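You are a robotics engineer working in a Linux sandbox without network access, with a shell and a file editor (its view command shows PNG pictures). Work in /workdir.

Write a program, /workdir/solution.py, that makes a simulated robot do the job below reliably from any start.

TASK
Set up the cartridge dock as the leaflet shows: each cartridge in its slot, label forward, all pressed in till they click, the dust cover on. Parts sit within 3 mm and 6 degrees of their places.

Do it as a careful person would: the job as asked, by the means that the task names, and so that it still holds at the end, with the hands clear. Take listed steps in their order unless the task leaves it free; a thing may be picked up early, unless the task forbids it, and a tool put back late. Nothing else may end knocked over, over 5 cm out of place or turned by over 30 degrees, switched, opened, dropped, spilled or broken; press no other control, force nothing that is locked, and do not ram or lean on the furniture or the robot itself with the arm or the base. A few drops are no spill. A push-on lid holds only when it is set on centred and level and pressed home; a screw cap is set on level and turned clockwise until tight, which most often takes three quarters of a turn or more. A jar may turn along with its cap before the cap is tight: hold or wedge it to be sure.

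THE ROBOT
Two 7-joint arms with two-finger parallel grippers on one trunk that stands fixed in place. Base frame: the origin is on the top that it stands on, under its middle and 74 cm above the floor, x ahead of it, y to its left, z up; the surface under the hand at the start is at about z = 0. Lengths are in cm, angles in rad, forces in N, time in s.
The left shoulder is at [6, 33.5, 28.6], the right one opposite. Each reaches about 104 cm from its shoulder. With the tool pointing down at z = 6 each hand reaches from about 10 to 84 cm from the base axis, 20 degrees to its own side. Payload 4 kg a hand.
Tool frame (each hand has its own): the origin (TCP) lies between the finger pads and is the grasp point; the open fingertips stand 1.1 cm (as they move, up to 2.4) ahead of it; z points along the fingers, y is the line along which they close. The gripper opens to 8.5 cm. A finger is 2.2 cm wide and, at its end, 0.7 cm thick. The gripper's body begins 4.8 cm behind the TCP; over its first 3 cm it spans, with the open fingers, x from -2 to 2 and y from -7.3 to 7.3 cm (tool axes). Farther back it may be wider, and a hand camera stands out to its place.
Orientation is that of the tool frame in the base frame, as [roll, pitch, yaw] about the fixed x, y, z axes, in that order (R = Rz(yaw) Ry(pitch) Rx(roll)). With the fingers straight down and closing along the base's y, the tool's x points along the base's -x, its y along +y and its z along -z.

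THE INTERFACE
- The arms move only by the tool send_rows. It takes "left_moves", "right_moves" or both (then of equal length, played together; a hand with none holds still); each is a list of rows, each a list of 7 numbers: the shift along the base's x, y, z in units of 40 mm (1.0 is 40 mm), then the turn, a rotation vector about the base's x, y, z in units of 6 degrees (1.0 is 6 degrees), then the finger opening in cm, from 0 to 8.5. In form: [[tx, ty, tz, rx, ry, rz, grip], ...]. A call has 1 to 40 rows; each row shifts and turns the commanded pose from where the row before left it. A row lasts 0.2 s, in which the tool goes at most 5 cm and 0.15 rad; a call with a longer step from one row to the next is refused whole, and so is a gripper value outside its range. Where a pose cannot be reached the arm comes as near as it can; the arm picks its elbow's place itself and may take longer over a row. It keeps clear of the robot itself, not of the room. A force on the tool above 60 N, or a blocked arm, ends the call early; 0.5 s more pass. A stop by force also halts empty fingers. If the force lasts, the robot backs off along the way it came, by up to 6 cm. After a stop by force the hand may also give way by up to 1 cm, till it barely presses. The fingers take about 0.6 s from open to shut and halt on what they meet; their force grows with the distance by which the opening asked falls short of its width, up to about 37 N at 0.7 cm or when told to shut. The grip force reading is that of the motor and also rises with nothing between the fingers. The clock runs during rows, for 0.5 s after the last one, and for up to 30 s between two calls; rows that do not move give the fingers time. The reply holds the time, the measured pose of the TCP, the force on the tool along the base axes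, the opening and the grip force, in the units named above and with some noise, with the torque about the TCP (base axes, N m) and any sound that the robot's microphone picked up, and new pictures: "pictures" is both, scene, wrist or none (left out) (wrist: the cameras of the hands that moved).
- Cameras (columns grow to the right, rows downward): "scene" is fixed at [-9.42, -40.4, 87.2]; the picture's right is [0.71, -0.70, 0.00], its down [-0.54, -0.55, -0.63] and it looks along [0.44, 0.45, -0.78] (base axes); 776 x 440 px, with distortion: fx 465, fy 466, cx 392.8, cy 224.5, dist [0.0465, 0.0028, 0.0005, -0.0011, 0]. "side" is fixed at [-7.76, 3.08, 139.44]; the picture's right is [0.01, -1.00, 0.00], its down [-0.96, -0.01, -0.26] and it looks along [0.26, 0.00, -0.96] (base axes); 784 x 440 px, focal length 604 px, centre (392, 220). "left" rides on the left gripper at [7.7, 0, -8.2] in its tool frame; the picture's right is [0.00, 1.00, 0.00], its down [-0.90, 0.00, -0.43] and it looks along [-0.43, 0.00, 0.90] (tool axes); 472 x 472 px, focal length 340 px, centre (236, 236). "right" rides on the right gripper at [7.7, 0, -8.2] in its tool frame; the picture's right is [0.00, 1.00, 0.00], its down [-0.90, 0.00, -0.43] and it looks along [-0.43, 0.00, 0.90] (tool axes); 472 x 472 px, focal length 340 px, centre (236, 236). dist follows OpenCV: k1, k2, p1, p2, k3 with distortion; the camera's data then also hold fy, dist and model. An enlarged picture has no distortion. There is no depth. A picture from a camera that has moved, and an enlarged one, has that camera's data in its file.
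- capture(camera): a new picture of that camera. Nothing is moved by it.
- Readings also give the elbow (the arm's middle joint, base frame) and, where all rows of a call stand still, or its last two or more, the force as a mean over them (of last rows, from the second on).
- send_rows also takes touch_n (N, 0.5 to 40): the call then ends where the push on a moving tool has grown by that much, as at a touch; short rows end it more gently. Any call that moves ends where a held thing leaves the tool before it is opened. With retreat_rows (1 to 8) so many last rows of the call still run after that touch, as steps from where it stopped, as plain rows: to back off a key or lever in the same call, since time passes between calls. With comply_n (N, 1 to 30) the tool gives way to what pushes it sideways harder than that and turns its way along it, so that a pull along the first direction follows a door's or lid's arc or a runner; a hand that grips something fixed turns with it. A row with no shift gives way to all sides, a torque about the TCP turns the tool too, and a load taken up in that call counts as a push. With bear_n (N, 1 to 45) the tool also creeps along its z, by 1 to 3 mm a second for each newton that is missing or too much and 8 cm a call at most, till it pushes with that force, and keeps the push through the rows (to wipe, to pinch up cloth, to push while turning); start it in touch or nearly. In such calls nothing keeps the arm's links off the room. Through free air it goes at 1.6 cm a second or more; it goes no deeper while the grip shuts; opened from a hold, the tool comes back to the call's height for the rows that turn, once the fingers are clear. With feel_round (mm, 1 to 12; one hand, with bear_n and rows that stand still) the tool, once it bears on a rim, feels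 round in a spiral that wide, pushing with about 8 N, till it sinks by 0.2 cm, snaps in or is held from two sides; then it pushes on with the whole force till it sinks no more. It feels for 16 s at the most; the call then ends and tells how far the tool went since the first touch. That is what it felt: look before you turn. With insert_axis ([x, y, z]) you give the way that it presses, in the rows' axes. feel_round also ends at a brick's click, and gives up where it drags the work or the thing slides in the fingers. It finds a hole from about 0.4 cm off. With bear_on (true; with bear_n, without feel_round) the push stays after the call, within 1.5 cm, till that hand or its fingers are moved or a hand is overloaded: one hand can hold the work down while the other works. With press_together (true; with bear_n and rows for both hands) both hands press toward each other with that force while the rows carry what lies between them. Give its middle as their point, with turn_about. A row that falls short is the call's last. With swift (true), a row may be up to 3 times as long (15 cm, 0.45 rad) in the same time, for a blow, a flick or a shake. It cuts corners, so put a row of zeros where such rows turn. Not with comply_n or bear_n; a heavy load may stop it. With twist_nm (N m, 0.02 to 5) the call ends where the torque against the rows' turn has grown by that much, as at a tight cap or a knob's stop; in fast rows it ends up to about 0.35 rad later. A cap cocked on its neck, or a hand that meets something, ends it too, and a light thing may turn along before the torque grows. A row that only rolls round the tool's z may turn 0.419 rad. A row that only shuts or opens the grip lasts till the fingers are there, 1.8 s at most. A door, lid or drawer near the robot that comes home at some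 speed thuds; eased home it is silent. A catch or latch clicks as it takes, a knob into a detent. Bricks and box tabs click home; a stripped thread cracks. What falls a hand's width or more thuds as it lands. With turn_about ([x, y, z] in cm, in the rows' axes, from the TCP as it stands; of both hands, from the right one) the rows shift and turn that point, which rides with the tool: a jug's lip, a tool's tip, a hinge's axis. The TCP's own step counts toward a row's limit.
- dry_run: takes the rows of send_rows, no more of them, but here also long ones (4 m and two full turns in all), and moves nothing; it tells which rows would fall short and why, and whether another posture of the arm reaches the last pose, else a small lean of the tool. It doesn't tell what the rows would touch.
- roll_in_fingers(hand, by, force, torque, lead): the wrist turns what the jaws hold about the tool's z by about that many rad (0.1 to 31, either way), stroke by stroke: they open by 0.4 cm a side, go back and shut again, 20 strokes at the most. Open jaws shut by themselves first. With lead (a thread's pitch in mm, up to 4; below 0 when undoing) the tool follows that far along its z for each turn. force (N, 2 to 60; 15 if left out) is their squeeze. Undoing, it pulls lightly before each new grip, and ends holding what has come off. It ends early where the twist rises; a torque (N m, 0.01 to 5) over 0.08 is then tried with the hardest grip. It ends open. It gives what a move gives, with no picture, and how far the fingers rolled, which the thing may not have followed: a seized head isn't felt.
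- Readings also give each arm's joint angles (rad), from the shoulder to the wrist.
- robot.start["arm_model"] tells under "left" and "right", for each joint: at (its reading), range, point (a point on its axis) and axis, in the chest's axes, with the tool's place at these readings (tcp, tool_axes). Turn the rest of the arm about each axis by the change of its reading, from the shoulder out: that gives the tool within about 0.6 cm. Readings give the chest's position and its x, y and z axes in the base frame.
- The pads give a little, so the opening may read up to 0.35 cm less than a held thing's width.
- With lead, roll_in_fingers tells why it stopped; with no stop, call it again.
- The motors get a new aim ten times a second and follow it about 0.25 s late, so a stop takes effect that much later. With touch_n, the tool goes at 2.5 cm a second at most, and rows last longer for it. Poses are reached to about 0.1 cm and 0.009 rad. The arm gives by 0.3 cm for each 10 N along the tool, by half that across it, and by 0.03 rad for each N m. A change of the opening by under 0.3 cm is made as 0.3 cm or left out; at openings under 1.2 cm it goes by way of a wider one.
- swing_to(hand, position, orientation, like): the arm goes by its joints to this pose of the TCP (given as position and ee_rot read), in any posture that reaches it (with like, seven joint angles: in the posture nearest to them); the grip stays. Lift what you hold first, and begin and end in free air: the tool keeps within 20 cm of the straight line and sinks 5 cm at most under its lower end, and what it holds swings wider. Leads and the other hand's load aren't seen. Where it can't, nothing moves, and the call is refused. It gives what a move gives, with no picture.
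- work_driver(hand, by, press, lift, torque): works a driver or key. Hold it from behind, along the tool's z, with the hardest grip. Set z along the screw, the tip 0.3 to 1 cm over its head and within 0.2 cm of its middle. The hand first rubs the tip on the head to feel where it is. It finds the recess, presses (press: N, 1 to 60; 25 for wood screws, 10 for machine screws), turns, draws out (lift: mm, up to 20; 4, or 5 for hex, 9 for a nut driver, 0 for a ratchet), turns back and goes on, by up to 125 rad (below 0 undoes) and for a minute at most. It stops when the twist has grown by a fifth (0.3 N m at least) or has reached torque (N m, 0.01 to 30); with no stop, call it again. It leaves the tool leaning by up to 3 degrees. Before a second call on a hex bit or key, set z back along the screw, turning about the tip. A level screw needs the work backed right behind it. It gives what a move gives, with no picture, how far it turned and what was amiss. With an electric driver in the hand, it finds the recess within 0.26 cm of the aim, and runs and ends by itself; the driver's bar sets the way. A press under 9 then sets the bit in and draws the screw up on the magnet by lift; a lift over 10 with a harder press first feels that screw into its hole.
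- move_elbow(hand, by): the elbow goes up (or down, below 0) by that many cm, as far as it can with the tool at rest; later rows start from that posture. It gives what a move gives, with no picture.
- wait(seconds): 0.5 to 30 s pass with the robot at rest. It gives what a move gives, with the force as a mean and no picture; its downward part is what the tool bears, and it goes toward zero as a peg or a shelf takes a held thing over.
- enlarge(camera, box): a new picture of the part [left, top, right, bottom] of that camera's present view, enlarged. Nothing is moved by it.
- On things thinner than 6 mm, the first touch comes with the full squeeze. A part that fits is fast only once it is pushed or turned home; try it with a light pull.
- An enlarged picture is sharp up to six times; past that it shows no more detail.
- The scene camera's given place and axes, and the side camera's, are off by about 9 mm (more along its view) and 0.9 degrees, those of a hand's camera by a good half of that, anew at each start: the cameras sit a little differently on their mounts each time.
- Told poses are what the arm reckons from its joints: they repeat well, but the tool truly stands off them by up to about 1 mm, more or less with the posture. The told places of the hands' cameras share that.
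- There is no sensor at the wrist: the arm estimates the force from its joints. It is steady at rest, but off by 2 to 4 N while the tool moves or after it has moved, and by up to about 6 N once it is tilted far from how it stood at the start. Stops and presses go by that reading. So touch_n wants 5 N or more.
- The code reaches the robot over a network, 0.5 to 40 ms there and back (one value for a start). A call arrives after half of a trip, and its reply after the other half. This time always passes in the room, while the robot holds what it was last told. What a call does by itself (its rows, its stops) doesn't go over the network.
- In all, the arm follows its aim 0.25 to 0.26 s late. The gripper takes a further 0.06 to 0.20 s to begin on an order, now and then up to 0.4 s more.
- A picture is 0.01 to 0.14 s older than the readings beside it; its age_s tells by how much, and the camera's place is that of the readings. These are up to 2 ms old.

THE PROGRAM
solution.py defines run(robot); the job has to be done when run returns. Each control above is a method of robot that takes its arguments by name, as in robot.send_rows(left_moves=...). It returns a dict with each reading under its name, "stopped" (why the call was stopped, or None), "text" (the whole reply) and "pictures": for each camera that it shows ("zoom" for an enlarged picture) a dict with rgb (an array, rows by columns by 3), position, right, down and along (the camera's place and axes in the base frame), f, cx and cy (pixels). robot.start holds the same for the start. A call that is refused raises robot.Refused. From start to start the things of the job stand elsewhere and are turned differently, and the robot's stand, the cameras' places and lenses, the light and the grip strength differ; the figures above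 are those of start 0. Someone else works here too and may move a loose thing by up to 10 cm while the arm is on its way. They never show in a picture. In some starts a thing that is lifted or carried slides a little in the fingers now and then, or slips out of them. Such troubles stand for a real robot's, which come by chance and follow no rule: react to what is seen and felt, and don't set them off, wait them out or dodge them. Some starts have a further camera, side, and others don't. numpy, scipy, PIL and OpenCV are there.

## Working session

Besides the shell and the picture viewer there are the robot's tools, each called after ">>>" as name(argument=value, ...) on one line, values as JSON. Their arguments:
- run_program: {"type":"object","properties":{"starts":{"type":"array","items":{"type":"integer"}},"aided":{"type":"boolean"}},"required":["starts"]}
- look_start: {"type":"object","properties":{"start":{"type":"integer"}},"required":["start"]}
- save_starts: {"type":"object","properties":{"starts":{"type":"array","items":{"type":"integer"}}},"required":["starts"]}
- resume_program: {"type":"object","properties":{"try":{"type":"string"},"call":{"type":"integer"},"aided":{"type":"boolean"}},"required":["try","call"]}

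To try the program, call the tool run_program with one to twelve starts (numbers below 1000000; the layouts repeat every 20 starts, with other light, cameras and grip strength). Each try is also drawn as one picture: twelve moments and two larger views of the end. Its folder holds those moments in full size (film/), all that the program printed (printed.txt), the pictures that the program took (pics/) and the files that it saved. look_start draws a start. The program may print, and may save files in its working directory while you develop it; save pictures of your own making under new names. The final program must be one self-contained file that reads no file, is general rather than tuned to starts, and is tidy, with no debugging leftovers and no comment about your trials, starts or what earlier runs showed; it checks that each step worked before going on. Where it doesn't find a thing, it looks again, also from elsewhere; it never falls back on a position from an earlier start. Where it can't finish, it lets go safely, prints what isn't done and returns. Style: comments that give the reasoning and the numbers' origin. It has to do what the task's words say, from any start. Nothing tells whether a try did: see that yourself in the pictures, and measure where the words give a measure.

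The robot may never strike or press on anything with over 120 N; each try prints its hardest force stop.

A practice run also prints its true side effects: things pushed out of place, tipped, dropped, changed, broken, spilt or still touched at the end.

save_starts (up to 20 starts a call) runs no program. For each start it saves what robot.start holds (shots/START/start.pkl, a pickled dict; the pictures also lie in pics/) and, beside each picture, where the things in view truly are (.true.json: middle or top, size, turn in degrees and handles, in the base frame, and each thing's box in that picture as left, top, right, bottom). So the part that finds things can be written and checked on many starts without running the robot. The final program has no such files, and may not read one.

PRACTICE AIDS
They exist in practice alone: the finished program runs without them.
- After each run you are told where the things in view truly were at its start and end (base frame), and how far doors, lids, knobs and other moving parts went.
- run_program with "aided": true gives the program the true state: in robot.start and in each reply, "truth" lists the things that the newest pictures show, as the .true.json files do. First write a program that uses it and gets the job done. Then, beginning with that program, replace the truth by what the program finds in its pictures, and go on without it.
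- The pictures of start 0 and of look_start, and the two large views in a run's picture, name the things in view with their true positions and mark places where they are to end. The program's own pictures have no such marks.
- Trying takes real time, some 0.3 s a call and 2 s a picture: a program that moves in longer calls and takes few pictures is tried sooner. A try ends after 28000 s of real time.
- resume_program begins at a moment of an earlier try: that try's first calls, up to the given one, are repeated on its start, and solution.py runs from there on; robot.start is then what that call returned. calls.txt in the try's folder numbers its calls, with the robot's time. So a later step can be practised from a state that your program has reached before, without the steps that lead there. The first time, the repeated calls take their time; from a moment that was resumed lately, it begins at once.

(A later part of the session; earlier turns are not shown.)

```bash
cd /workdir; cat src/80_plans.py
```

```text
# ----------------------------------------------------------------------------- choosing grips
# Costs are in the unit of Mover.effort: about one for each radian that the arm has to swing.
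STANDOFF = 8.0      # straight ways in and out are this long; that clears the seated cartridges
PLAY = 1.2          # the fingers open this much wider than a part; half of it where there is no more room
HANDOVER, SET_DOWN = 3.0, 15.0      # what these detours cost


def backed(T, distance):
    """The tool pose T, drawn back along its fingers."""
    return T @ shift(-distance * Z)


def hand_sweep(tools, width, play):
    """The hand's balls on its way in to each of these poses, and closed there."""
    stages = [(width + play, back) for back in (0, 1.5, 4, STANDOFF)] + [(width, 0)]
    return np.concatenate([place_balls(backed(tools, back), hand_balls(round(opening, 1))) for opening, back in stages], axis=-2)


def hand_gap(tools, width, play, boxes):
    """The least gap between that sweep and the boxes; the fingertips alone rule most poses out."""
    gap = gap_to_boxes(place_balls(tools, hand_balls(round(width + play, 1))[FINGERTIPS]), boxes)
    gap[gap > -0.3] = gap_to_boxes(hand_sweep(tools[gap > -0.3], width, play), boxes)
    return gap


def tilt_of(tools):
    return np.degrees(np.arccos(np.clip(-tools[..., 2, 2], -1, 1)))


class Planner(Looker):
    """Chooses by which grips, and with which arms, a part gets from where it is to where it belongs."""

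    def resting(self, arm):
        return arm.body(self.rest_posture(arm), 8.5)

    def seating_cost(self, part, pinch, grips, goal):
        """What it costs to press the part home by each of these grips; endless where the hand has no room."""
        goal = self.scene.dock.pose @ goal
        tools, (share, middle) = goal @ grips, pinch.contact(grips)
        cost = tilt_of(tools) / 7.5 + 3 * (1 - share) + 2 * np.linalg.norm(middle[:, :2], axis=1)
        fair = (tilt_of(tools) < 50) & (share > 0.25)
        boxes = self.scene.near(goal[:3, 3], 16, (part,)) + part.boxes(goal)[1:]
        gap = hand_gap(tools[fair], pinch.width, PLAY, boxes)
        cost[fair] += np.where(gap > 0.15, 5 * np.maximum(0.5 - gap, 0), np.inf)
        cost[~fair] = np.inf
        return cost

    def plan_seating(self, arm, part, pinch, grip, start=None):
        """The best way to the dock with this grip: (cost, goal, posture over the goal) or None."""
        plans = []
        for goal in part.goals:
            cost = self.seating_cost(part, pinch, grip[None], goal)[0]
            tool = self.scene.dock.pose @ goal @ grip
            way = np.isfinite(cost) and self.reach_in(arm, tool, STANDOFF * Z, pinch.width, self.resting(arm.other), start)
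            if way:
                plans.append((cost + 0.4 * way[2], goal, way[0]))
        return min(plans, key=lambda plan: plan[0], default=None)

    def seating_grips(self, part):
        """The grips that are good for pressing the part home, the best first: (cost, pinch, grip, the fingertips)."""
        grips = []
        for pinch in part.pinches:
            upright = pinch.grips[tilt_of(pinch.grips) < 35]
            costs = self.seating_cost(part, pinch, upright, part.goals[0])
            tips = place_balls(upright, hand_balls(round(pinch.width + PLAY, 1))[FINGERTIPS])
            grips += [(costs[i], pinch, upright[i], tips[i]) for i in np.flatnonzero(np.isfinite(costs))]
        return sorted(grips, key=lambda entry: entry[0])

    @staticmethod
    def second_grips(pinch, grip, wanted):
        """Those of the wanted grips that the other hand can take while this grip holds the part: (cost, pinch, grip)."""
        wanted = [entry for entry in wanted if grip[:3, 2] @ entry[2][:3, 2] < 0.34]       # 70 degrees apart or more
        if not wanted:
            return []
        giver, count, found = hand_sweep(grip, pinch.width, PLAY), len(hand_balls(0)), []
        holding = np.vstack([giver[:count], giver[-count:]])
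        holding[2 * FINGER_BALLS:count, 3] += 0.6       # only the fingers may come very close
        free = gap_to_balls(np.array([entry[3] for entry in wanted]), holding) > 0.25
        for cost, second, other, _ in itertools.compress(wanted, free):
            if len(found) >= 6 and cost > min(found)[0]:
                break
            taker = hand_sweep(other, second.width, PLAY)
            gap = gap_to_balls(taker[:count], holding)
            if gap > 0.25:
                gap = min(gap_to_balls(taker, holding), gap_to_balls(giver, taker[-count:]))
            if gap > 0.25:
                found.append((cost + 4 * max(0.8 - gap, 0), len(found), second, other))
        return [(cost, second, other) for cost, _, second, other in sorted(found)]

    def pick_grips(self, part, without):
        """The grips for which there is room round the part, the best first: (cost, pinch, play, grip)."""
        ground = [TABLE, *self.scene.board.boxes(), *part.boxes()[1:]]
        around = self.scene.near(part.pose[:3, 3], 16, (part, self.scene.board, *without))
        # The hand's model is a little too stout, so after some setbacks even a slight overlap is worth a gentle try.
        least, found = np.interp(part.setbacks, (2, 7), (0.1, -0.25)), []
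        for pinch in part.pinches:
            grips = pinch.grips[tilt_of(part.pose @ pinch.grips) < 62]
            grips = grips[hand_gap(part.pose @ grips, pinch.width + 0.4 * (len(part.solids) > 1), PLAY, ground) > 0.17]
            share, middle = pinch.contact(grips)
            base = (pinch.cost + 4 * (1 - share) + 0.5 * np.linalg.norm(middle - part.middle, axis=1)
                    + tilt_of(part.pose @ grips) / 20)
            for play in (PLAY, PLAY / 2):
                gap = hand_gap(part.pose @ grips, pinch.width, play, around)
                cost = base + 5 * np.maximum(0.6 - gap, 0) + 1.5 * (play < PLAY)
                # After a setback the choice is shaken up, so that the same grip is not tried over and over.
                cost += self.random.uniform(0, 0.5 * part.setbacks, len(cost))
                found += [(cost[i], pinch, play, grips[i]) for i in np.flatnonzero(gap > least)]
        return sorted(found, key=lambda entry: entry[0])

    def plan_pick(self, part, without=(), aside=False):
        """The best way to take a part, counting what follows: (cost, arm, pinch, play, grip) or None."""
        wanted, plans, reached, tried = [] if aside else self.seating_grips(part), [], {}, collections.Counter()
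        for cost, pinch, play, grip in self.pick_grips(part, without):
            if plans and cost + 2 > min(plan[0] for plan in plans):
                break
            # Grips that are turned alike are reached alike; of those that differ only in depth, the best two will do.
            kind, across = (pinch, grip[:3, :3].round(2).tobytes()), round(grip[:3, 3] @ grip[:3, 0], 1)
            tried[kind, across] += 1
            if tried[kind, across] > 2:
                continue
            if kind not in reached:
                tool = part.pose @ grip
                reached[kind] = [(arm, way) for arm in self.arms if (way := self.reach_in(
                    arm, tool, -STANDOFF * tool[:3, 2], pinch.width + play, self.resting(arm.other)))]
            second = reached[kind] and self.second_grips(pinch, grip, wanted)
            detour = 0 if aside else HANDOVER + 1 + second[0][0] if second else SET_DOWN
            for arm, way in reached[kind]:
                direct = None if aside else self.plan_seating(arm, part, pinch, grip, way[0])
                plans.append((cost + 0.5 * way[2] + min(detour, direct[0] if direct else np.inf), arm, pinch, play, grip))
        return min(plans, key=lambda plan: plan[0], default=None)

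    def plan_nudge(self, part):
        """A push with the shut fingers that brings a part into the open: (arm, posture, tool pose, push) or None."""
        centre, points = apply(part.pose, part.middle), apply(part.pose, part.vertices)
        bottom, top = points[:, 2].min(), points[:, 2].max()
        around = [TABLE, *self.scene.near(centre, 22, (part,))]
        walls = ROOM + [box for box in around if top_of(box) > centre[2] - 0.5 and top_of(box) > bottom + 0.3]
        feet = np.vstack([arm.foot for arm in self.arms])
        alongs = [-Z] + [lean * way - Z for lean in (0.35, 0.7) for way in COMPASS]
        options = []
        for way, length in itertools.product(np.pad(circle(12), ((0, 0), (0, 1))), (3, 6)):
            path = as_balls(np.vstack([points + step * way for step in range(1, length + 1)]))
            if min(gap_to_boxes(path, walls), gap_to_balls(path, feet) + 0.5) < 0:
                continue
            end = as_balls(centre + length * way)
            # Room counts up to 6 cm; beyond that, the middle of the table is best.
            room = min(gap_to_boxes(end, walls), gap_to_balls(end, feet) - 3, 6) - 0.1 * np.linalg.norm(end[0, :2] - (30, 0))
            # The fingertips come down 1.5 cm behind the part, and push it low so that it doesn't tip.
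            start = centre + (((points - centre) @ way).min() - 1.5) * way
            tools = np.array([backed(frame(across, along, (*start[:2], z)), tip_ahead(0))
                              for z in np.arange(bottom + 0.45, top - 0.3, 0.45)[:4] for along in alongs
                              for across in (way, -way, cross(way, Z), cross(Z, way))])
            tools = tools[hand_gap(tools, 0, 0, around + part.boxes()) > 0.1]
            for step in range(1, length + 2):
                tools = tools[hand_gap(shift(step * way) @ tools, 0, 0, around) > 0.1]
            cost = tilt_of(tools) / 30 + tools[:, 2, 3] - 2 * room + self.random.uniform(0, 1 + part.setbacks / 2, len(tools))
            options += [(c, tool, (length + 1) * way) for c, tool in zip(cost, tools)]
        for (_, tool, push), arm in itertools.product(sorted(options, key=lambda option: option[0])[:400], self.arms):
            way = self.reach_in(arm, tool, -STANDOFF * tool[:3, 2], 0, self.resting(arm.other))
            across = way and self.reach_in(arm, tool, push, 0, self.resting(arm.other), way[1])
            if across and np.abs(across[1] - way[1]).max() < 0.3:
                return arm, way[0], tool, push
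        return None

    def free_places(self, part, xs, ys):
        """Places on the board or the bare table, with the room round each, the roomiest first."""
        places = np.array([(x, y, 0) for x in xs for y in ys], float)
        off = np.array([self.scene.off_board(place) for place in places])
        places[:, 2] = np.where(off < 0, BOARD_TOP, 0)
        room = gap_to_boxes(as_balls(places[:, None] + Z), self.scene.boxes((part, self.scene.board)) + ROOM)
        room = np.minimum(room, np.abs(off) + 1)
        return [(places[i], room[i]) for i in np.argsort(-room)]

    def plan_handover(self, giver):
        """Where and how the hands meet: (cost, pinch, grip, the giver's posture) or None."""
        part, taker, plans = giver.held, giver.other, []
        # They meet low and beside the dock, so that a part that slips out falls on to open ground.
        places = [place + 15 * Z for place, _ in self.free_places(part, (32, 38), range(-20, 21, 4))[:1]]
        places.append(np.array([35, 0, 21]))
        seconds = self.second_grips(giver.pinch, giver.grip, self.seating_grips(part))
        for (cost, pinch, grip), place in itertools.product(seconds[:6], places):
            onward = self.plan_seating(taker, part, pinch, grip, self.rest_posture(taker))
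            if not onward or (plans and cost + place[2] / 3 > min(plan[0] for plan in plans) - 4):
                continue
            # The hands slant down towards each other, each from its own side.
            a, b = giver.grip[:3, 2], grip[:3, 2]
            opposed = angle_between(a, b) > 150
            between = frame(a - b, grip[:3, 0] if opposed else -a - b)
            for yaw, lean in itertools.product((0, -30, 30, -60, 60), range(0, 360, 45) if opposed else (0, -30, 30)):
                T = shift(place) @ turn(Z, yaw + 90 + 90 * giver.side) @ turn(Y, lean) @ np.linalg.inv(between)
                giving, taking = T @ giver.grip, T @ grip
                if min(hand_gap(np.array([giving, taking]), 4, 0, self.obstacles(giver))) < 1.5:
                    continue
                first = self.reach_in(giver, giving, -STANDOFF * giving[:3, 2], giver.gap, self.resting(taker))
                second = first and self.reach_in(taker, taking, -STANDOFF * taking[:3, 2], pinch.width + PLAY,
                                                 giver.behind_fingers(first[1]), self.rest_posture(taker))
                if second:
                    swings = first[2] + second[2] + np.abs(second[1] - onward[2]).max()
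                    plans.append((cost + place[2] / 3 + 0.5 * swings, pinch, grip, first[1]))
        return min(plans, key=lambda plan: plan[0], default=None)

    def plan_set_down(self, arm, away_from=None):
        """A free place and a steady attitude for the held part: (its pose, the posture over it) or None."""
        part = arm.held
        size = np.linalg.norm(part.vertices[:, :2], axis=1).max()
        # A centimetre of room for the next grip is worth 10 cm of way from the middle of this arm's ground.
        options = sorted(self.free_places(part, range(16, 50, 2), range(-48, 49, 2)),
                         key=lambda option: np.linalg.norm(option[0] - (34, 20 * arm.side, 0)) - 10 * min(option[1], size + 4))
        places = [] if away_from is None else [away_from]
        for place, room in options:
            if room > min(size + 1, 6) and len(places) < 6 and all(np.linalg.norm(place - other) > 10 for other in places):
                places.append(place)
        places = places if away_from is None else places[1:]
        # The lower its middle, the steadier it lies; upright is worth 1.5 cm, since that may spare a handover.
        faces = [np.eye(4), turn(X, 180), turn(X, 90), turn(X, -90), turn(Y, 90), turn(Y, -90)]
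        faces.sort(key=lambda face: (face[2, :3] @ part.middle - part.lowest(face)) - 1.5 * face[2, 2])
        # Where the fingers stand out beyond the part, it has to be let go a little over the ground.
        for height, face, place in itertools.product((0, 0.5, 1.3), faces, places):
            poses = np.array([shift(place + (height - part.lowest(face)) * Z) @ turn(Z, yaw) @ face for yaw in range(0, 360, 30)])
            boxes = [TABLE, *self.scene.near(place, 20, (part,))]
            free = np.minimum(hand_gap(poses @ arm.grip, arm.pinch.width, PLAY, boxes),
                              gap_to_boxes(place_balls(shift(0.7 * Z) @ poses, part.balls), boxes))
            poses = poses[(free > 0.05) & (tilt_of(poses @ arm.grip) < 80)]
            ways = [(T, self.reach_in(arm, T @ arm.grip, STANDOFF * Z, arm.gap, self.resting(arm.other))) for T in poses]
            if ways := [(way[2], T, way[0]) for T, way in ways if way]:
                return min(ways, key=lambda way: way[0])[1:]
        return None
```

```bash
cd /workdir; ls runs/022_start80; tail -c 2500 runs/022_start80/*.txt | grep -v "^$" | tail -60 | cut -c1-260; grep -n "FEEL" runs/022_start8*/log.txt | cut -c1-330
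```

```text
calls.txt
film
film.png
log.txt
pics
printed.txt
solution.py
tape.pkl
306 496.8 s send_rows
307 499.1 s swing_to
308 500.8 s send_rows
309 501.8 s wait
310 501.8 s capture
311 504.4 s swing_to
312 505.4 s wait
313 505.4 s capture
314 509.2 s swing_to
315 510.2 s wait
316 510.2 s capture
317 511.9 s wait
318 513.4 s swing_to
319 514.7 s swing_to
320 517.9 s swing_to
==> runs/022_start80/log.txt <==
-> true [14.9, 10.5, 0.9] t72 err [0.3, -0.04, -0.47] t-1.3 y-0.6
 158  261.4 c  26    confirm -> true [14.9, 10.5, 0.9] t72 err [0.27, -0.05, -0.44] t-0.2 y-0.3
 161  265.4 c  26     gap 1.79 force [-0.3 -0.6  1.4]
 163  268.3 c  26  hand_over right
 168  277.0 c  26    take left link stick w1.8 play1.2 tilt52 area0.28
 179  292.4 c  26       gap 1.79 force [-0.6  2.1  1.4]
 182  298.6 c  26  insert left
 192  313.6 c  27    press left
 193  315.4 c  27      !! touch [-0.0, -0.0, 3.0] 1.79 proud 1.17
 194  325.2 c  27      !! sank heard: snap [-1.0, 1.0, 1.0] 1.79 proud -0.25
 194  325.2 c  27      FEEL ['the left tool went since the first touch: [0.57, -0.19, -1.43]']
 196  328.0 c  27      let_go off dock [0.65 1.1 ]
 196  328.0 c  27  STAGE cover
 196  328.0 c  27  check_dock
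 206  339.7 c  27    refind_dock
 224  361.1 c  28  locate dust cover
 233  372.3 c  28  locate -> true [39.8, 39.5, 4.3] t0 err [-0.36, -0.04, 0.36] t1.1 y0.8
 233  372.3 c  28  take left dust cover w1.4 play1.2 tilt1 area0.65
 237  378.3 c  29    confirm -> true [39.8, 39.5, 4.3] t0 err [-0.25, -0.16, 0.0] t0.0 y0.5
 240  381.9 c  29    confirm -> true [39.8, 39.5, 4.3] t0 err [-0.22, -0.16, 0.0] t0.0 y0.7
 243  386.0 c  29     gap 1.4 force [-1.5  0.3  1. ]
 245  388.8 c  29  set_down left
 254  405.7 c  29    let_go off dock [ 25.99 119.66]
 254  405.7 c  29  STAGED 2
 254  405.7 c  29  locate dust cover
 273  430.9 c  31  locate -> true [37.2, 37.5, 4.3] t0 err [-0.08, 0.28, 0.12] t0.9 y-0.2
 273  430.9 c  31  take left dust cover w1.4 play1.2 tilt1 area0.65
 277  437.2 c  31    confirm -> true [37.2, 37.5, 4.3] t0 err [0.03, 0.24, 0.0] t0.0 y-0.2
 280  440.7 c  31    confirm -> true [37.2, 37.5, 4.3] t0 err [0.04, 0.23, 0.0] t0.0 y-0.1
 283  444.8 c  31     gap 1.4 force [-1.8  0.4 -0.9]
 285  447.7 c  31  insert left
 294  462.8 c  32      measure_grip -> slid [0.23 0.09]  true [36.2, 10.6, 15.7] t0 err [-0.01, 0.25, 0.04] t0.1 y-0.3 =>  [-0.01, 0.04, -0.05] t0.1 y-0.3
 301  473.3 c  32    press left
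 302  474.8 c  32      !! touch [-1.0, 1.0, 3.0] 1.4 proud 0.51
 303  492.1 c  32      FEEL ['the left tool went since the first touch: [-0.29, -0.2, -0.33]']
 304  493.9 c  32      !! touch [-2.0, -1.0, 2.0] 1.4 proud 0.21
 306  496.8 c  32      let_go off dock [0.31 3.62]
 306  496.8 c  32  check_dock
 316  510.2 c  32    SETBACK in check_dock the dust cover is not in its place 
Setback: the dust cover is not in its place.
 316  510.2 c  32  recover
 317  511.9 c  32  finish
==> runs/022_start80/printed.txt <==
undone ['purple cartridge', 'yellow cartridge', 'green cartridge', 'red cartridge', 'blue cartridge', 'orange cartridge', 'knob', 'dust cover'] setbacks [0, 0, 0, 0, 0, 0, 2, 0, 0] time 518 cpu 33
runs/022_start80/log.txt:38: 194  325.2 c  27      FEEL ['the left tool went since the first touch: [0.57, -0.19, -1.43]']
runs/022_start80/log.txt:62: 303  492.1 c  32      FEEL ['the left tool went since the first touch: [-0.29, -0.2, -0.33]']
runs/022_start81/log.txt:41: 202  359.4 c  32      FEEL ['the left tool went since the first touch: [0.02, -0.03, -0.32]']
```

```bash
cd /workdir; cat src/70_looks.py src/60_scene.py
```

```text
# ----------------------------------------------------------------------------- looking
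# The line of gaze in the tool frame. It runs 14 degrees above the camera's axis, through the middle of
# that part of the picture which the fingers leave free.
GAZE = shift((7.7, 0, -8.2)) @ turn(Y, -11.5) @ turn(Z, 90)
COMPASS = np.pad(circle(8), ((0, 0), (0, 1)))
# Places to look at for the left hand (x, y, lean along x); the right hand takes them mirrored. From 38 cm a
# picture covers 50 by 33 cm, so each spot shows in three of them, from different sides.
SURVEY = ((33, 41, 0.25), (30, 28, -0.2), (31, 15, 0.2), (30, 3, -0.2))
OUTSKIRTS = ((48, 48, 0.4), (30, 52, 0), (18, 46, -0.3), (16, 20, -0.5), (16, 6, -0.3), (46, 8, 0.5), (50, 30, 0.4))
# Till the table has been seen, the hands keep over the height of the tallest loose thing and off the far
# edge, where the leaflet stands. After that, a swing still keeps over whatever may lie about unseen.
UNSEEN = [block((8, 66), (-60, 60), (0, 8)), (shift((57, 0, 13.3)) @ turn(Y, 27), (1, 120, 30))]
CLUTTER = block((8, 66), (-60, 60), (0, 5.5))


class Looker(Mover):
    """Takes pictures with the hand cameras and keeps the scene up to date."""

    def __init__(self, robot):
        super().__init__(robot, self.tall_things)
        self.scene = Scene()

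    def tall_things(self, arm):
        if self.scene.board.pose is None:
            return [TABLE, *UNSEEN]
        tall = [box for box in self.scene.boxes((arm.held,)) if top_of(box) > top_of(CLUTTER)]
        return [TABLE, CLUTTER, *tall, *(UNSEEN[1:] if self.scene.leaflet.pose is None else ())]

    def snap(self, arm):
        self.call("wait", seconds=0.5)      # a picture is older than its readings, so the arm has to be still
        return View(self.call("capture", camera=arm.name)["pictures"][arm.name], arm)

    def viewpoints(self, arm, target, alongs, distance, rights):
        """The postures from which the camera has a free sight of the target: (cost, posture, along, right)."""
        found = []
        for along in unit(alongs):
            eye, short = target - distance * along, target - 3.5 * along
            sight = np.array(string_of_balls(eye + 5 * along, short, 1.5, 8))
            if (hidden(eye, short[None], self.scene.boxes((arm.held, arm.other.held)))[0]
                    or gap_to_balls(sight, arm.other.behind_fingers(arm.other.q)) < 0):
                continue
            for right in rights:
                option = self.posture(arm, frame(cross(along, right), along, eye) @ np.linalg.inv(GAZE))
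                if option and gap_to_balls(sight, np.vstack([arm.balls(option[0][None])[0][0], arm.foot, MAST])) > 0:
                    found.append((option[1], option[0], along, right))
        return sorted(found, key=lambda option: option[0])

    def look(self, arm, options):
        """Takes a picture from the first of these viewpoints that can be reached: (view, along, right) or None."""
        for _, q, along, right in options[:3]:
            if self.travel(arm, q):
                if not arm.held:
                    self.fingers(arm, 8.5)
                return self.snap(arm), along, right
        return None

    def survey(self, places):
        views = []
        for arm in self.arms:
            self.rest(arm.other)
            for x, y, lean in places:
                target = np.array([x, y * arm.side, 0])
                options = (self.viewpoints(arm, target, [lean * X - Z], 38, (X, -X))
                           or self.viewpoints(arm, target, 0.3 * COMPASS - Z, 34, COMPASS[::2]))
                if seen := self.look(arm, options):
                    views.append(seen[0])
        return views

    def inspect(self, target, distance):
        """Three pictures of a place, from directions 30 degrees or more apart."""
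        views, used = [], []
        arms = sorted(self.arms, key=lambda arm: (arm.held is not None, -arm.side * target[1]))
        # Near the robot's feet and the leaflet, the usual lean of 24 degrees may be out of reach.
        for arm, leans, rights in [(arm, *choice) for arm in arms
                                   for choice in (((0.45,), COMPASS[::2]), ((0.15, 0.45, 0.9), COMPASS[1::2]))]:
            while len(views) < 3:
                self.rest(arm.other)
                alongs = [lean * way - Z for lean in leans for way in COMPASS]
                alongs = [along for along in alongs if all(angle_between(along, old) > 30 for old in used)]
                seen = alongs and self.look(arm, self.viewpoints(arm, target, alongs, distance, rights))
                if not seen:
                    break
                views.append(seen[0])
                used.append(seen[1])
        return views

    def calibrate_on(self, dock, views):
        """Adds close pictures of the dock to the views, and calibrates both cameras on them."""
        close = []
        # One from above, one from aslant and one turned half round tell a camera's errors from the dock's place.
        for arm in self.arms[::-1]:
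            self.rest(arm.other)
            rights = (X, -X)
            for along in (-Z, 0.5 * X - Z, -Z):
                if seen := self.look(arm, self.viewpoints(arm, dock[:3, 3], [along], 20, (Y, -Y) if along[0] else rights)):
                    close.append(seen[0])
                    rights = rights if along[0] else (-seen[2],)
        views += close
        sightings = self.scene.sight_dock(views, dock)
        if any(sum(view.arm is arm and view in sightings for view in close) < 2 for arm in self.arms):
            raise Setback("the dock did not show well from close by")
        self.scene.dock.pose = dock
        calibrate(self.scene.dock, views, sightings)
        if any(support(self.scene.dock, self.scene.dock.pose, [view])[0] < 0.55 for view in close):
            raise Setback("the pictures of the dock do not agree")

    def get_bearings(self):
        """Surveys the table, calibrates both cameras on the dock and finds the things."""
        views = self.survey(SURVEY)
        for arm in self.arms:
            own = [view for view in views if view.arm is arm]
            if not own:
                raise Setback(f"the {arm.name} camera had no view of the table")
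            arm.white = balance(own)
        for view in views:
            view.develop()
        dock = self.scene.find_dock(views)
        if dock is None:
            views += self.survey(OUTSKIRTS)
            dock = self.scene.find_dock(views)
        if dock is None:
            raise Setback("the dock was not found")
        self.calibrate_on(dock, views)
        self.scene.find_board(views)
        self.scene.find_leaflet(views)
        for part, places in self.scene.review(views).items():
            part.hint = places[0] if places else dock[:3, 3]

    def locate(self, part):
        """Measures a part from close by; if it is not where it was, looks round there and then everywhere."""
        visited, surveys = [], [SURVEY, OUTSKIRTS]
        places = [] if part.hint is None else [part.hint]
        for _ in range(9):
            places = [place for place in places if all(np.linalg.norm((place - old)[:2]) > 3 for old in visited)]
            close = part.pose is not None or bool(visited)
            if part.pose is not None or places:
                target = part.pose[:3, 3] if part.pose is not None else places.pop(0)
                views = self.inspect(target, 23 if close else 32)
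                visited.append(target if close else np.full(3, 999.0))
            elif surveys:
                target, views = None, self.survey(surveys.pop(0))
            else:
                break
            places = self.scene.review(views, target).get(part, [])[:2] + places if views else places
            if part.pose is not None and target is not None and close:
                if part.views[0] not in views:      # neither found nor plainly gone
                    part.pose = None
                elif np.linalg.norm(part.pose[:3, 3] - target) < 6:
                    return
        part.pose = part.hint = None
        raise Setback(f"the {part.name} was not found")

    def refind_dock(self):
        for views in (lambda: self.inspect(self.scene.dock.pose[:3, 3], 36), lambda: self.survey(SURVEY)):
            views = views()
            if self.scene.follow_dock(views):
                return
            T = self.scene.find_dock(views)
            if T is not None and self.scene.follow_dock(views, T, (1.5, 1.0, 0.6, 0.4, 0.2, 0.15)):
                return
        raise Setback("the dock was not found again")

    def confirm(self, part, view):
        """Checks that a part and its neighbours are still where they were, and sharpens its pose."""
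        blockers = self.scene.blockers(part, part.pose)
        alone = fit(part, part.pose, [view], (0.5, 0.3, 0.2), blockers, free=(0, 1, 5))
        share, count = support(part, alone, [view], blockers)
        moved = [other for other in self.scene.loose() if other.pose is not None
                 and apart(other.pose, part.pose)[0] < 15 and self.scene.missing(other, [view])]
        if apart(alone, part.pose)[0] > 0.45 or (share < 0.3 and count > 25):
            moved.append(part)
        # One view may be deceived by gloss; what was then found in the same place again is not doubted twice.
        moved = [other for other in moved if other.doubted is None or apart(other.doubted, other.pose)[0] > 0.6]
        for other in moved:
            other.doubted = other.pose
        if moved:
            raise Setback(f"the {moved[0].name} is not where it was")
        part.views = part.views[-4:] + [view]
        part.pose = fit(part, part.pose, part.views, (0.3, 0.2, 0.15), blockers)
        self.scene.settle(part, part.views, blockers)

    def measure_grip(self, arm, view, edge_on=False):
        """Measures how a part sits in a hand. Tells whether it showed plainly.

        The pads centre it and square it, but leave it free to slide and to turn between them. A view that
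        has it edge-on does not tell how far away it is.
        """
        part, axes = arm.held, arm.tool[:3, :3]
        blockers = self.scene.blockers(part, part.pose)
        slides = np.array([arm.tool @ shift((x, 0, z)) @ turn(Y, angle) for x in np.arange(-1.2, 1.3, 0.3)
                           for z in np.arange(-1.2, 2.2, 0.3) for angle in range(-40, 41, 8)]) @ np.linalg.inv(arm.grip)
        guesses = part.pose, slides[evidence(part, slides, [view], blockers)[0].argmax()]
        poses = [fit(part, T, [view], (0.5, 0.3, 0.2, 0.15), blockers, (0, 2, 4), axes) for T in guesses]
        stayed, slid = (self.scene.rate(part, T, [view], blockers) for T in poses)
        if stayed or slid:
            T = poses[1] if slid > 1.25 * stayed else poses[0]
            sight = unit(T[:3, 3] - view.eye) * edge_on
            part.pose = shift(sight * (sight @ (part.pose - T)[:3, 3])) @ T
            arm.grip = np.linalg.solve(part.pose, arm.tool)
        return bool(stayed or slid)

    def look_at_grip(self, arm):
        """The other hand looks at the held part from the side."""
        target = apply(arm.held.pose, arm.held.middle)
        options = []
        # The finger's links hide the part from more than 40 degrees above. Near and square on is best.
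        for side, yaw, lean, distance in itertools.product((1, -1), (-45, -20, 20, 45), (0.4, 0.7), (21, 27)):
            along = apply(turn(Z, yaw), side * arm.tool[:3, 1]) - lean * Z
            options += [(cost + distance / 8 + abs(yaw) / 50 + lean, *rest)
                        for cost, *rest in self.viewpoints(arm.other, target, [along], distance, COMPASS[::2])]
        options.sort(key=lambda option: option[0])
        for _ in range(2):
            seen = self.look(arm.other, options)
            if not seen or self.measure_grip(arm, seen[0]):
                break
            options = [option for option in options if angle_between(option[2], seen[1]) > 20]
        self.rest(arm.other)

# ----------------------------------------------------------------------------- finding things
def table_grid(step, z):
    """Points over all of the table that the hands can reach."""
    x, y = np.meshgrid(np.arange(4, 66, step), np.arange(-59, 60, step), indexing="ij")
    return np.stack([x, y, np.full(x.shape, z)], axis=-1)


def unexplained(view, things):
    """The pixels of a view that show neither the robot nor one of these things; the bare deck counts as free."""
    mask = np.ones_like(view.clear)
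    solids = [(thing.pose @ solid.box[0], solid.size, thing.name == "dock" and solid is thing.body)
              for thing in things for solid in thing.solids if solid.tone != "glass"]
    for T, size, free in sorted(solids + [(*box, False) for box in ROOM[3:]], key=lambda solid: solid[0][2, 3]):
        points = apply(T, corners((0, 0, 0), np.add(size, -0.2 if free else 0.2)))
        if view.depth(points).min() > 1:
            view.paint(mask, points, int(free))
    return mask & view.clear


def match_plan(views, tone, z, step, weight, radius, yaws, known=()):
    """Lays a pattern, weight(x, y), on the views as seen from above at the height z.

    Gives the best score at each grid point (1 is a full match), and the poses that go with them.
    """
    grid = table_grid(step, z)
    total, count = np.zeros((2,) + grid.shape[:2], np.float32)
    for view in views:
        pixels = view.project(grid)
        seen = view.sample(unexplained(view, known), pixels)
        total += seen * (2 * view.sample(view.tone(tone), pixels) - 1)
        count += seen
    plan, n = total / np.maximum(count, 1), int(radius / step)
    around = np.stack([*np.mgrid[-n:n + 1, -n:n + 1] * step, np.zeros((2 * n + 1,) * 2)], axis=-1)
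    scores = []
    for yaw in yaws:
        kernel = weight(*np.moveaxis(apply(turn(Z, -yaw), around), -1, 0)[:2]).astype(np.float32)
        scores.append(cv2.filter2D(plan, -1, kernel / np.abs(kernel).sum(), borderType=cv2.BORDER_CONSTANT))
    best = np.argmax(scores, axis=0)
    return np.max(scores, axis=0), lambda i: shift(grid.reshape(-1, 3)[i]) @ turn(Z, yaws[best.flat[i]])


def beyond(x, y, size):
    """How far points lie outside a rectangle round the origin; below 0 they are inside."""
    return np.maximum(np.abs(x) - size[0] / 2, np.abs(y) - size[1] / 2)


def blobs(views, masks, part, count):
    """The places on and over the table where the views agree on a patch of the part's material."""
    grid = np.array([table_grid(0.7, z) for z in np.arange(0.7, 11.5, 0.7)])
    total, seen = np.zeros((2,) + grid.shape[:3], np.float32)
    for view, mask in zip(views, masks):
        width = 0.3 * part.body.size.max() * view.f / max(view.eye[2] - 2, 12) / 4
        patch = cv2.resize(ramp(view.tone(part.body.tone), 0.5, 1) * mask, None, fx=0.25, fy=0.25, interpolation=cv2.INTER_AREA)
        response = cv2.GaussianBlur(patch, (0, 0), width) - cv2.GaussianBlur(patch, (0, 0), 2.5 * width)
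        pixels = view.project(grid)
        there = view.sample(view.clear, pixels)
        total += there * np.sqrt(np.maximum(view.sample(response, (pixels - 1.5) / 4), 0))
        seen += there
    score = total / (seen + 0.7)
    tops = np.flatnonzero((score == ndimage.maximum_filter(score, (9, 7, 7))) & (score > 0.1))
    return grid.reshape(-1, 3)[tops[np.argsort(-score.flat[tops])[:count]]]


# Poses to start a fit from: each face up, level or leaning by 30 degrees, at every 15 degrees round.
ATTITUDES = np.array([turn(Z, yaw) @ lean @ face for face in (np.eye(4), turn(X, 90), turn(Y, 90))
                      for lean in (np.eye(4), turn(X, 30), turn(X, -30), turn(Y, 30), turn(Y, -30))
                      for yaw in range(0, 180, 15)])


def unlike(part, poses, count):
    """The first few poses whose bodies point in different directions, by 25 degrees or more."""
    size = part.body.size
    axes = poses[:, :3, :3][..., np.abs(np.log(size / np.median(size))) > 0.1]
    chosen, left = [], np.ones(len(poses), bool)
    while left.any() and len(chosen) < count:
        chosen.append(left.argmax())
        left &= np.abs((axes * axes[chosen[-1]]).sum(axis=1)).min(axis=1) < 0.9
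    return poses[chosen]


class Scene:
    """What is known of the things on the table."""

    def __init__(self):
        self.parts, self.holders = make_parts(), []
        self.knob, self.cover = self.parts[-2:]
        self.dock, self.board, self.leaflet = make_dock(), make_board(), make_leaflet()

    def things(self, without=()):
        return [thing for thing in [self.dock, self.board, self.leaflet, *self.holders, *self.parts]
                if thing.pose is not None and thing not in without]

    def loose(self):
        return [part for part in self.parts if part.seat is None and part.arm is None]

    def boxes(self, without=(), opaque=False):
        return [box for thing in self.things(without) for box in thing.boxes(opaque=opaque)]

    def near(self, place, distance, without=(), opaque=False):
        return [box for box in self.boxes(without, opaque) if gap_to_boxes(as_balls(place), [box]) < distance]

    def blockers(self, thing, T):
        """The boxes that may hide a part of this thing from a camera above."""
        return self.near(T[:3, 3], 6 + np.linalg.norm(thing.vertices, axis=1).max(), (thing, self.board), opaque=True)

    def move_dock(self, T):
        self.dock.pose = T
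        for part in self.parts:
            if part.seat is not None:
                part.pose = T @ part.seat

    def find_dock(self, views, near=None):
        """The white deck with its six slots, which lie off its middle and so tell which way round it stands."""
        def pattern(x, y):
            slot = np.min([beyond(x - sx, y - sy, (1.1, 3.5)) for sx, sy, _ in SLOTS], axis=0) < 0
            out = beyond(x, y, self.dock.body.size)
            return np.select([slot, out < 0, out < 2], [-3, 1, -1])

        yaws = np.arange(0, 360, 5) if near is None else [yaw_of(near)]
        scores, place = match_plan(views, "white", DECK, 0.4, pattern, 17, yaws)
        if near is not None:
            scores *= np.linalg.norm(table_grid(0.4, DECK) - near[:3, 3], axis=-1) < 4.5
        return place(scores.argmax()) if scores.max() > 0.3 else None

    def sight_dock(self, views, near):
        """For each view that shows the dock well: the pose at which it does."""
        sightings = {}
        for view in views:
            if (T := self.find_dock([view], near)) is not None:
                T = fit(self.dock, T, [view], (1.2, 0.9, 0.6, 0.4, 0.3))
                if support(self.dock, T, [view])[0] > 0.6:
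                    sightings[view] = T
        return sightings

    def follow_dock(self, views, T=None, reaches=(0.6, 0.4, 0.2, 0.15)):
        """The dock stands loose, so its pose is measured anew before it is used. Tells whether it was there."""
        T = self.dock.pose if T is None else T
        blockers = [(T @ np.linalg.solve(self.dock.pose, box[0]), box[1]) if part.seat is not None else box
                    for part in self.parts if part.pose is not None for box in part.boxes(opaque=True)]
        T = fit(self.dock, T, views, reaches, blockers, FLAT)
        share, count = support(self.dock, T, views, blockers)
        if share > 0.5 and count > 30:
            self.move_dock(T)
        return share > 0.5 and count > 30

    def find_board(self, views):
        def pattern(x, y):
            out = beyond(x, y, self.board.body.size)
            return -np.sign(out) * (np.abs(out) < 3)

        scores, place = match_plan(views, "board", BOARD_TOP, 0.6, pattern, 42, np.arange(-90, 90, 3))
        self.board.pose = fit(self.board, place(scores.argmax()), views, (1.5, 0.8, 0.4, 0.2), self.dock.boxes(), FLAT)

    def off_board(self, place):
        """How far a place lies outside the board's edge; below 0 it is on the board."""
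        return beyond(*apply(np.linalg.inv(self.board.pose), place)[:2], self.board.body.size)

    def find_leaflet(self, views):
        """It stands beyond the board and leans back by 27 degrees."""
        poses = np.array([shift((x, y, 0)) @ turn(Y, 27) for x in np.arange(46, 56, 2) for y in np.arange(-30, 40, 2)])
        gain, seen = evidence(self.leaflet, poses, views)
        T = fit(self.leaflet, poses[(gain + seen / 2).argmax()], views, (3, 3, 2, 1.5, 0.8, 0.4), free=FLAT)
        self.leaflet.pose = T if support(self.leaflet, T, views)[0] > 0.3 else None

    def find_holders(self, views):
        """The black frames that are fixed square on the board: one size for cartridges and one for the stick."""
        # The knob, and the plug of a lying part, can pass for a holder; a standing part has its plug in one.
        filled = [box for part in self.loose() if part.pose is not None
                  for box in part.boxes()[:1 if part.pose[2, 2] > 0.7 else None]]

        def vacant(T):
            return gap_to_boxes(as_balls(T[:3, 3] - 0.4 * Z), filled) > 0

        def plain(thing, T, blockers):
            T = fit(thing, T, views, (0.5, 0.3, 0.2), blockers, free=(0, 1))
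            share, count = support(thing, T, views, blockers)
            return share * (count > 40 and evidence(thing, T[None], views, blockers)[0][0] > 0), T

        self.holders = [holder for holder in self.holders if vacant(holder.pose) and not self.missing(holder, views)]
        yaw = yaw_of(self.board.pose)
        for size in ((2.8, 4.8), (1.9, 2.8)):
            def pattern(x, y):
                out = beyond(x, y, size)
                return np.select([out < -0.9, out < -0.7, out < 0, out < 0.7], [-1, 0, 1, -0.5])

            known = self.things((self.board, self.leaflet))
            scores, place = match_plan(views, "black", HOLDER_TOP, 0.2, pattern, 3.6, (yaw, yaw + 90), known)
            tops = np.flatnonzero((scores == ndimage.maximum_filter(scores, 13)) & (scores > 0.15))
            for top in tops[np.argsort(-scores.flat[tops])][:12]:
                holder, T = make_holder(size), place(top)
                if (vacant(T) and self.off_board(T[:3, 3]) < -1
                        and all(apart(T, other.pose)[0] > 2.5 for other in self.holders)):
                    blockers = self.blockers(holder, T)
                    share, holder.pose = plain(holder, T, blockers)
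                    knobs = shift(-0.2 * Z) @ T, shift(0.25 * Z) @ T @ turn(Y, 90)      # upright, and on its side
                    if share > 0.5 and all(share > plain(self.knob, knob, blockers)[0] for knob in knobs):
                        self.holders.append(holder)

    def missing(self, thing, views):
        """Whether the views show the thing's place plainly, and the thing is not there."""
        (gain,), (seen,) = evidence(thing, thing.pose[None], views, self.blockers(thing, thing.pose))
        return seen > 0.6 * np.sort(thing.body.size)[:2].prod() and gain < -0.8 * seen

    def settle(self, part, views, blockers):
        """A part that lies all but level on the board or the table does so exactly, which the pictures can't tell."""
        T = part.pose
        up = max(np.vstack([T[:3, :3].T, -T[:3, :3].T]), key=lambda axis: axis[2])
        level = pose(Rot.align_vectors([Z], [up])[0].as_matrix() @ T[:3, :3], T[:3, 3])
        drop = part.lowest(level) - BOARD_TOP * (self.off_board(T[:3, 3]) < 0)
        if angle_between(up, Z) < 4.5 and abs(drop) < 0.3:
            part.pose = fit(part, shift(-drop * Z) @ level, views, (0.3, 0.2, 0.15), blockers, FLAT)

    def turn_right(self, part, T, views, blockers):
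        """Of the poses that give the same outline, the one that the plug, label or hole speaks for."""
        poses = T @ part.twins
        gain, seen = evidence(part, poses, views, blockers)
        # Where the pictures leave it open, the part is taken to stand upright, and turned as in the dock.
        score = gain + seen.max() * (0.004 * poses[:, 2, 2] + 0.002 * poses[:, :3, 0] @ self.dock.pose[:3, 0])
        return poses[(score - 99 * (part.lowest(poses) < -1.5)).argmax()]

    def rate(self, part, T, views, blockers):
        """How well a pose explains the views; 0 if the part is not plainly there."""
        (gain,), (seen,) = evidence(part, T[None], views, blockers)
        share, count = support(part, T, views, blockers)
        return (gain + seen / 2) * share if share > 0.45 and count > 15 and gain > 0 and part.lowest(T) > -0.7 else 0

    def examine(self, part, centre, views):
        """The best pose for a part near this centre, and its rating."""
        blockers = self.blockers(part, shift(centre))
        nearest = sorted(views, key=lambda view: view.depth(centre))[:4]
        # A rough match of the colours comes first: the attitudes in turn with the place.
        for step in (0.7, 0.35):
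            poses = (shift(centre) @ ATTITUDES[:, None] @ part.twins).reshape(-1, 4, 4)
            gain = evidence(part, poses, nearest)[0] + 3 * poses[:, 2, 2] - 99 * (part.lowest(poses) < -1.5)
            poses = poses[np.argsort(-gain)]
            level = np.abs(poses[:, 2, :3]).max(axis=1) > 0.99
            poses = np.vstack([unlike(part, poses[level], 3), unlike(part, poses[~level], 3)])
            poses = np.array([shift(d) for d in itertools.product((-step, 0, step), repeat=3)]) @ poses[:, None]
            gain = evidence(part, poses.reshape(-1, 4, 4), nearest)[0].reshape(len(poses), -1)
            poses = poses[np.arange(len(poses)), gain.argmax(axis=1)]
            centre = poses[gain.max(axis=1).argmax(), :3, 3]
        poses = [fit(part, T, views, (0.8,), blockers, free=(0, 1, 2)) for T in poses]
        if part.pose is not None and np.linalg.norm(part.pose[:3, 3] - centre) < 2:
            poses.append(part.pose)
        best, rating = None, 0
        for T in poses:
            T = self.turn_right(part, fit(part, T, views, (0.8, 0.6, 0.5, 0.4), blockers), views, blockers)
            T = fit(part, T, views, (0.3, 0.2, 0.2), blockers)
            if (new := self.rate(part, T, views, blockers)) > rating:
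                best, rating = T, new
        return best, rating

    def search(self, part, views):
        """Looks for a part all over these views. Gives the likely places if it was not found."""
        black = part.body.tone == "black"
        known = [thing for thing in self.things((part, self.board)) if black or thing in self.parts]
        centres = list(blobs(views, [unexplained(view, known) for view in views], part, 4 if black else 2))
        # The leaflet shows the parts as well.
        drawn = self.leaflet.boxes() if self.leaflet.pose is not None else []
        centres = [centre for centre in centres if gap_to_boxes(as_balls(centre, 0.4), drawn) > 0]
        if part.pose is not None:
            centres.sort(key=lambda centre: np.linalg.norm(centre - part.pose[:3, 3]) > 2.5)
            if not self.missing(part, views):
                centres = [centre for centre in centres if np.linalg.norm(centre - part.pose[:3, 3]) < 2.5][:1]
                centres.append(part.pose[:3, 3])
        found, ground = [], [TABLE, *self.boxes((part,))]
        bulk = [TABLE, *(box for box in self.boxes((part, *self.holders), opaque=True) if min(box[1]) > 0.7)]
        for centre in centres:
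            showing = [view for view in views if view.sees(centre + corners((0, 0, 0), 2)).mean() > 0.3]
            T, rating = self.examine(part, centre, showing) if len(showing) > 1 else (None, 0)
            # A true find rests on something, and is not sunk into it as a shadow would be.
            if (rating and gap_to_boxes(as_balls(T[:3, 3], 0.2), drawn) > 0
                    and gap_to_boxes(as_balls(apply(T, part.vertices)), ground) < 0.7
                    and gap_to_boxes(as_balls(T[:3, 3], part.body.size.min() / 2), bulk) > -0.45):
                found.append((rating / len(showing), T, showing))
                if part.pose is not None and apart(T, part.pose)[0] < 1:
                    break
        if found:
            _, part.pose, part.views = max(found, key=lambda find: find[0])
            return []
        if part.pose is not None and self.missing(part, views):
            part.pose, part.hint = None, part.pose[:3, 3]
        return centres

    def review(self, views, target=None):
        """Brings the loose parts up to date, all of them or those round a target. Gives places for the unfound."""
        # Black things come last, as plugs and holders have to be told from them; the cover's handle before the knob.
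        places = {}
        for black in (False, True):
            for part in self.loose()[::-1]:
                if (part.body.tone == "black") == black and (
                        target is None or part.pose is None or np.linalg.norm(part.pose[:3, 3] - target) < 11
                        or self.missing(part, views)):
                    places[part] = self.search(part, views)
            if not black:
                self.find_holders(views)
        return places
```

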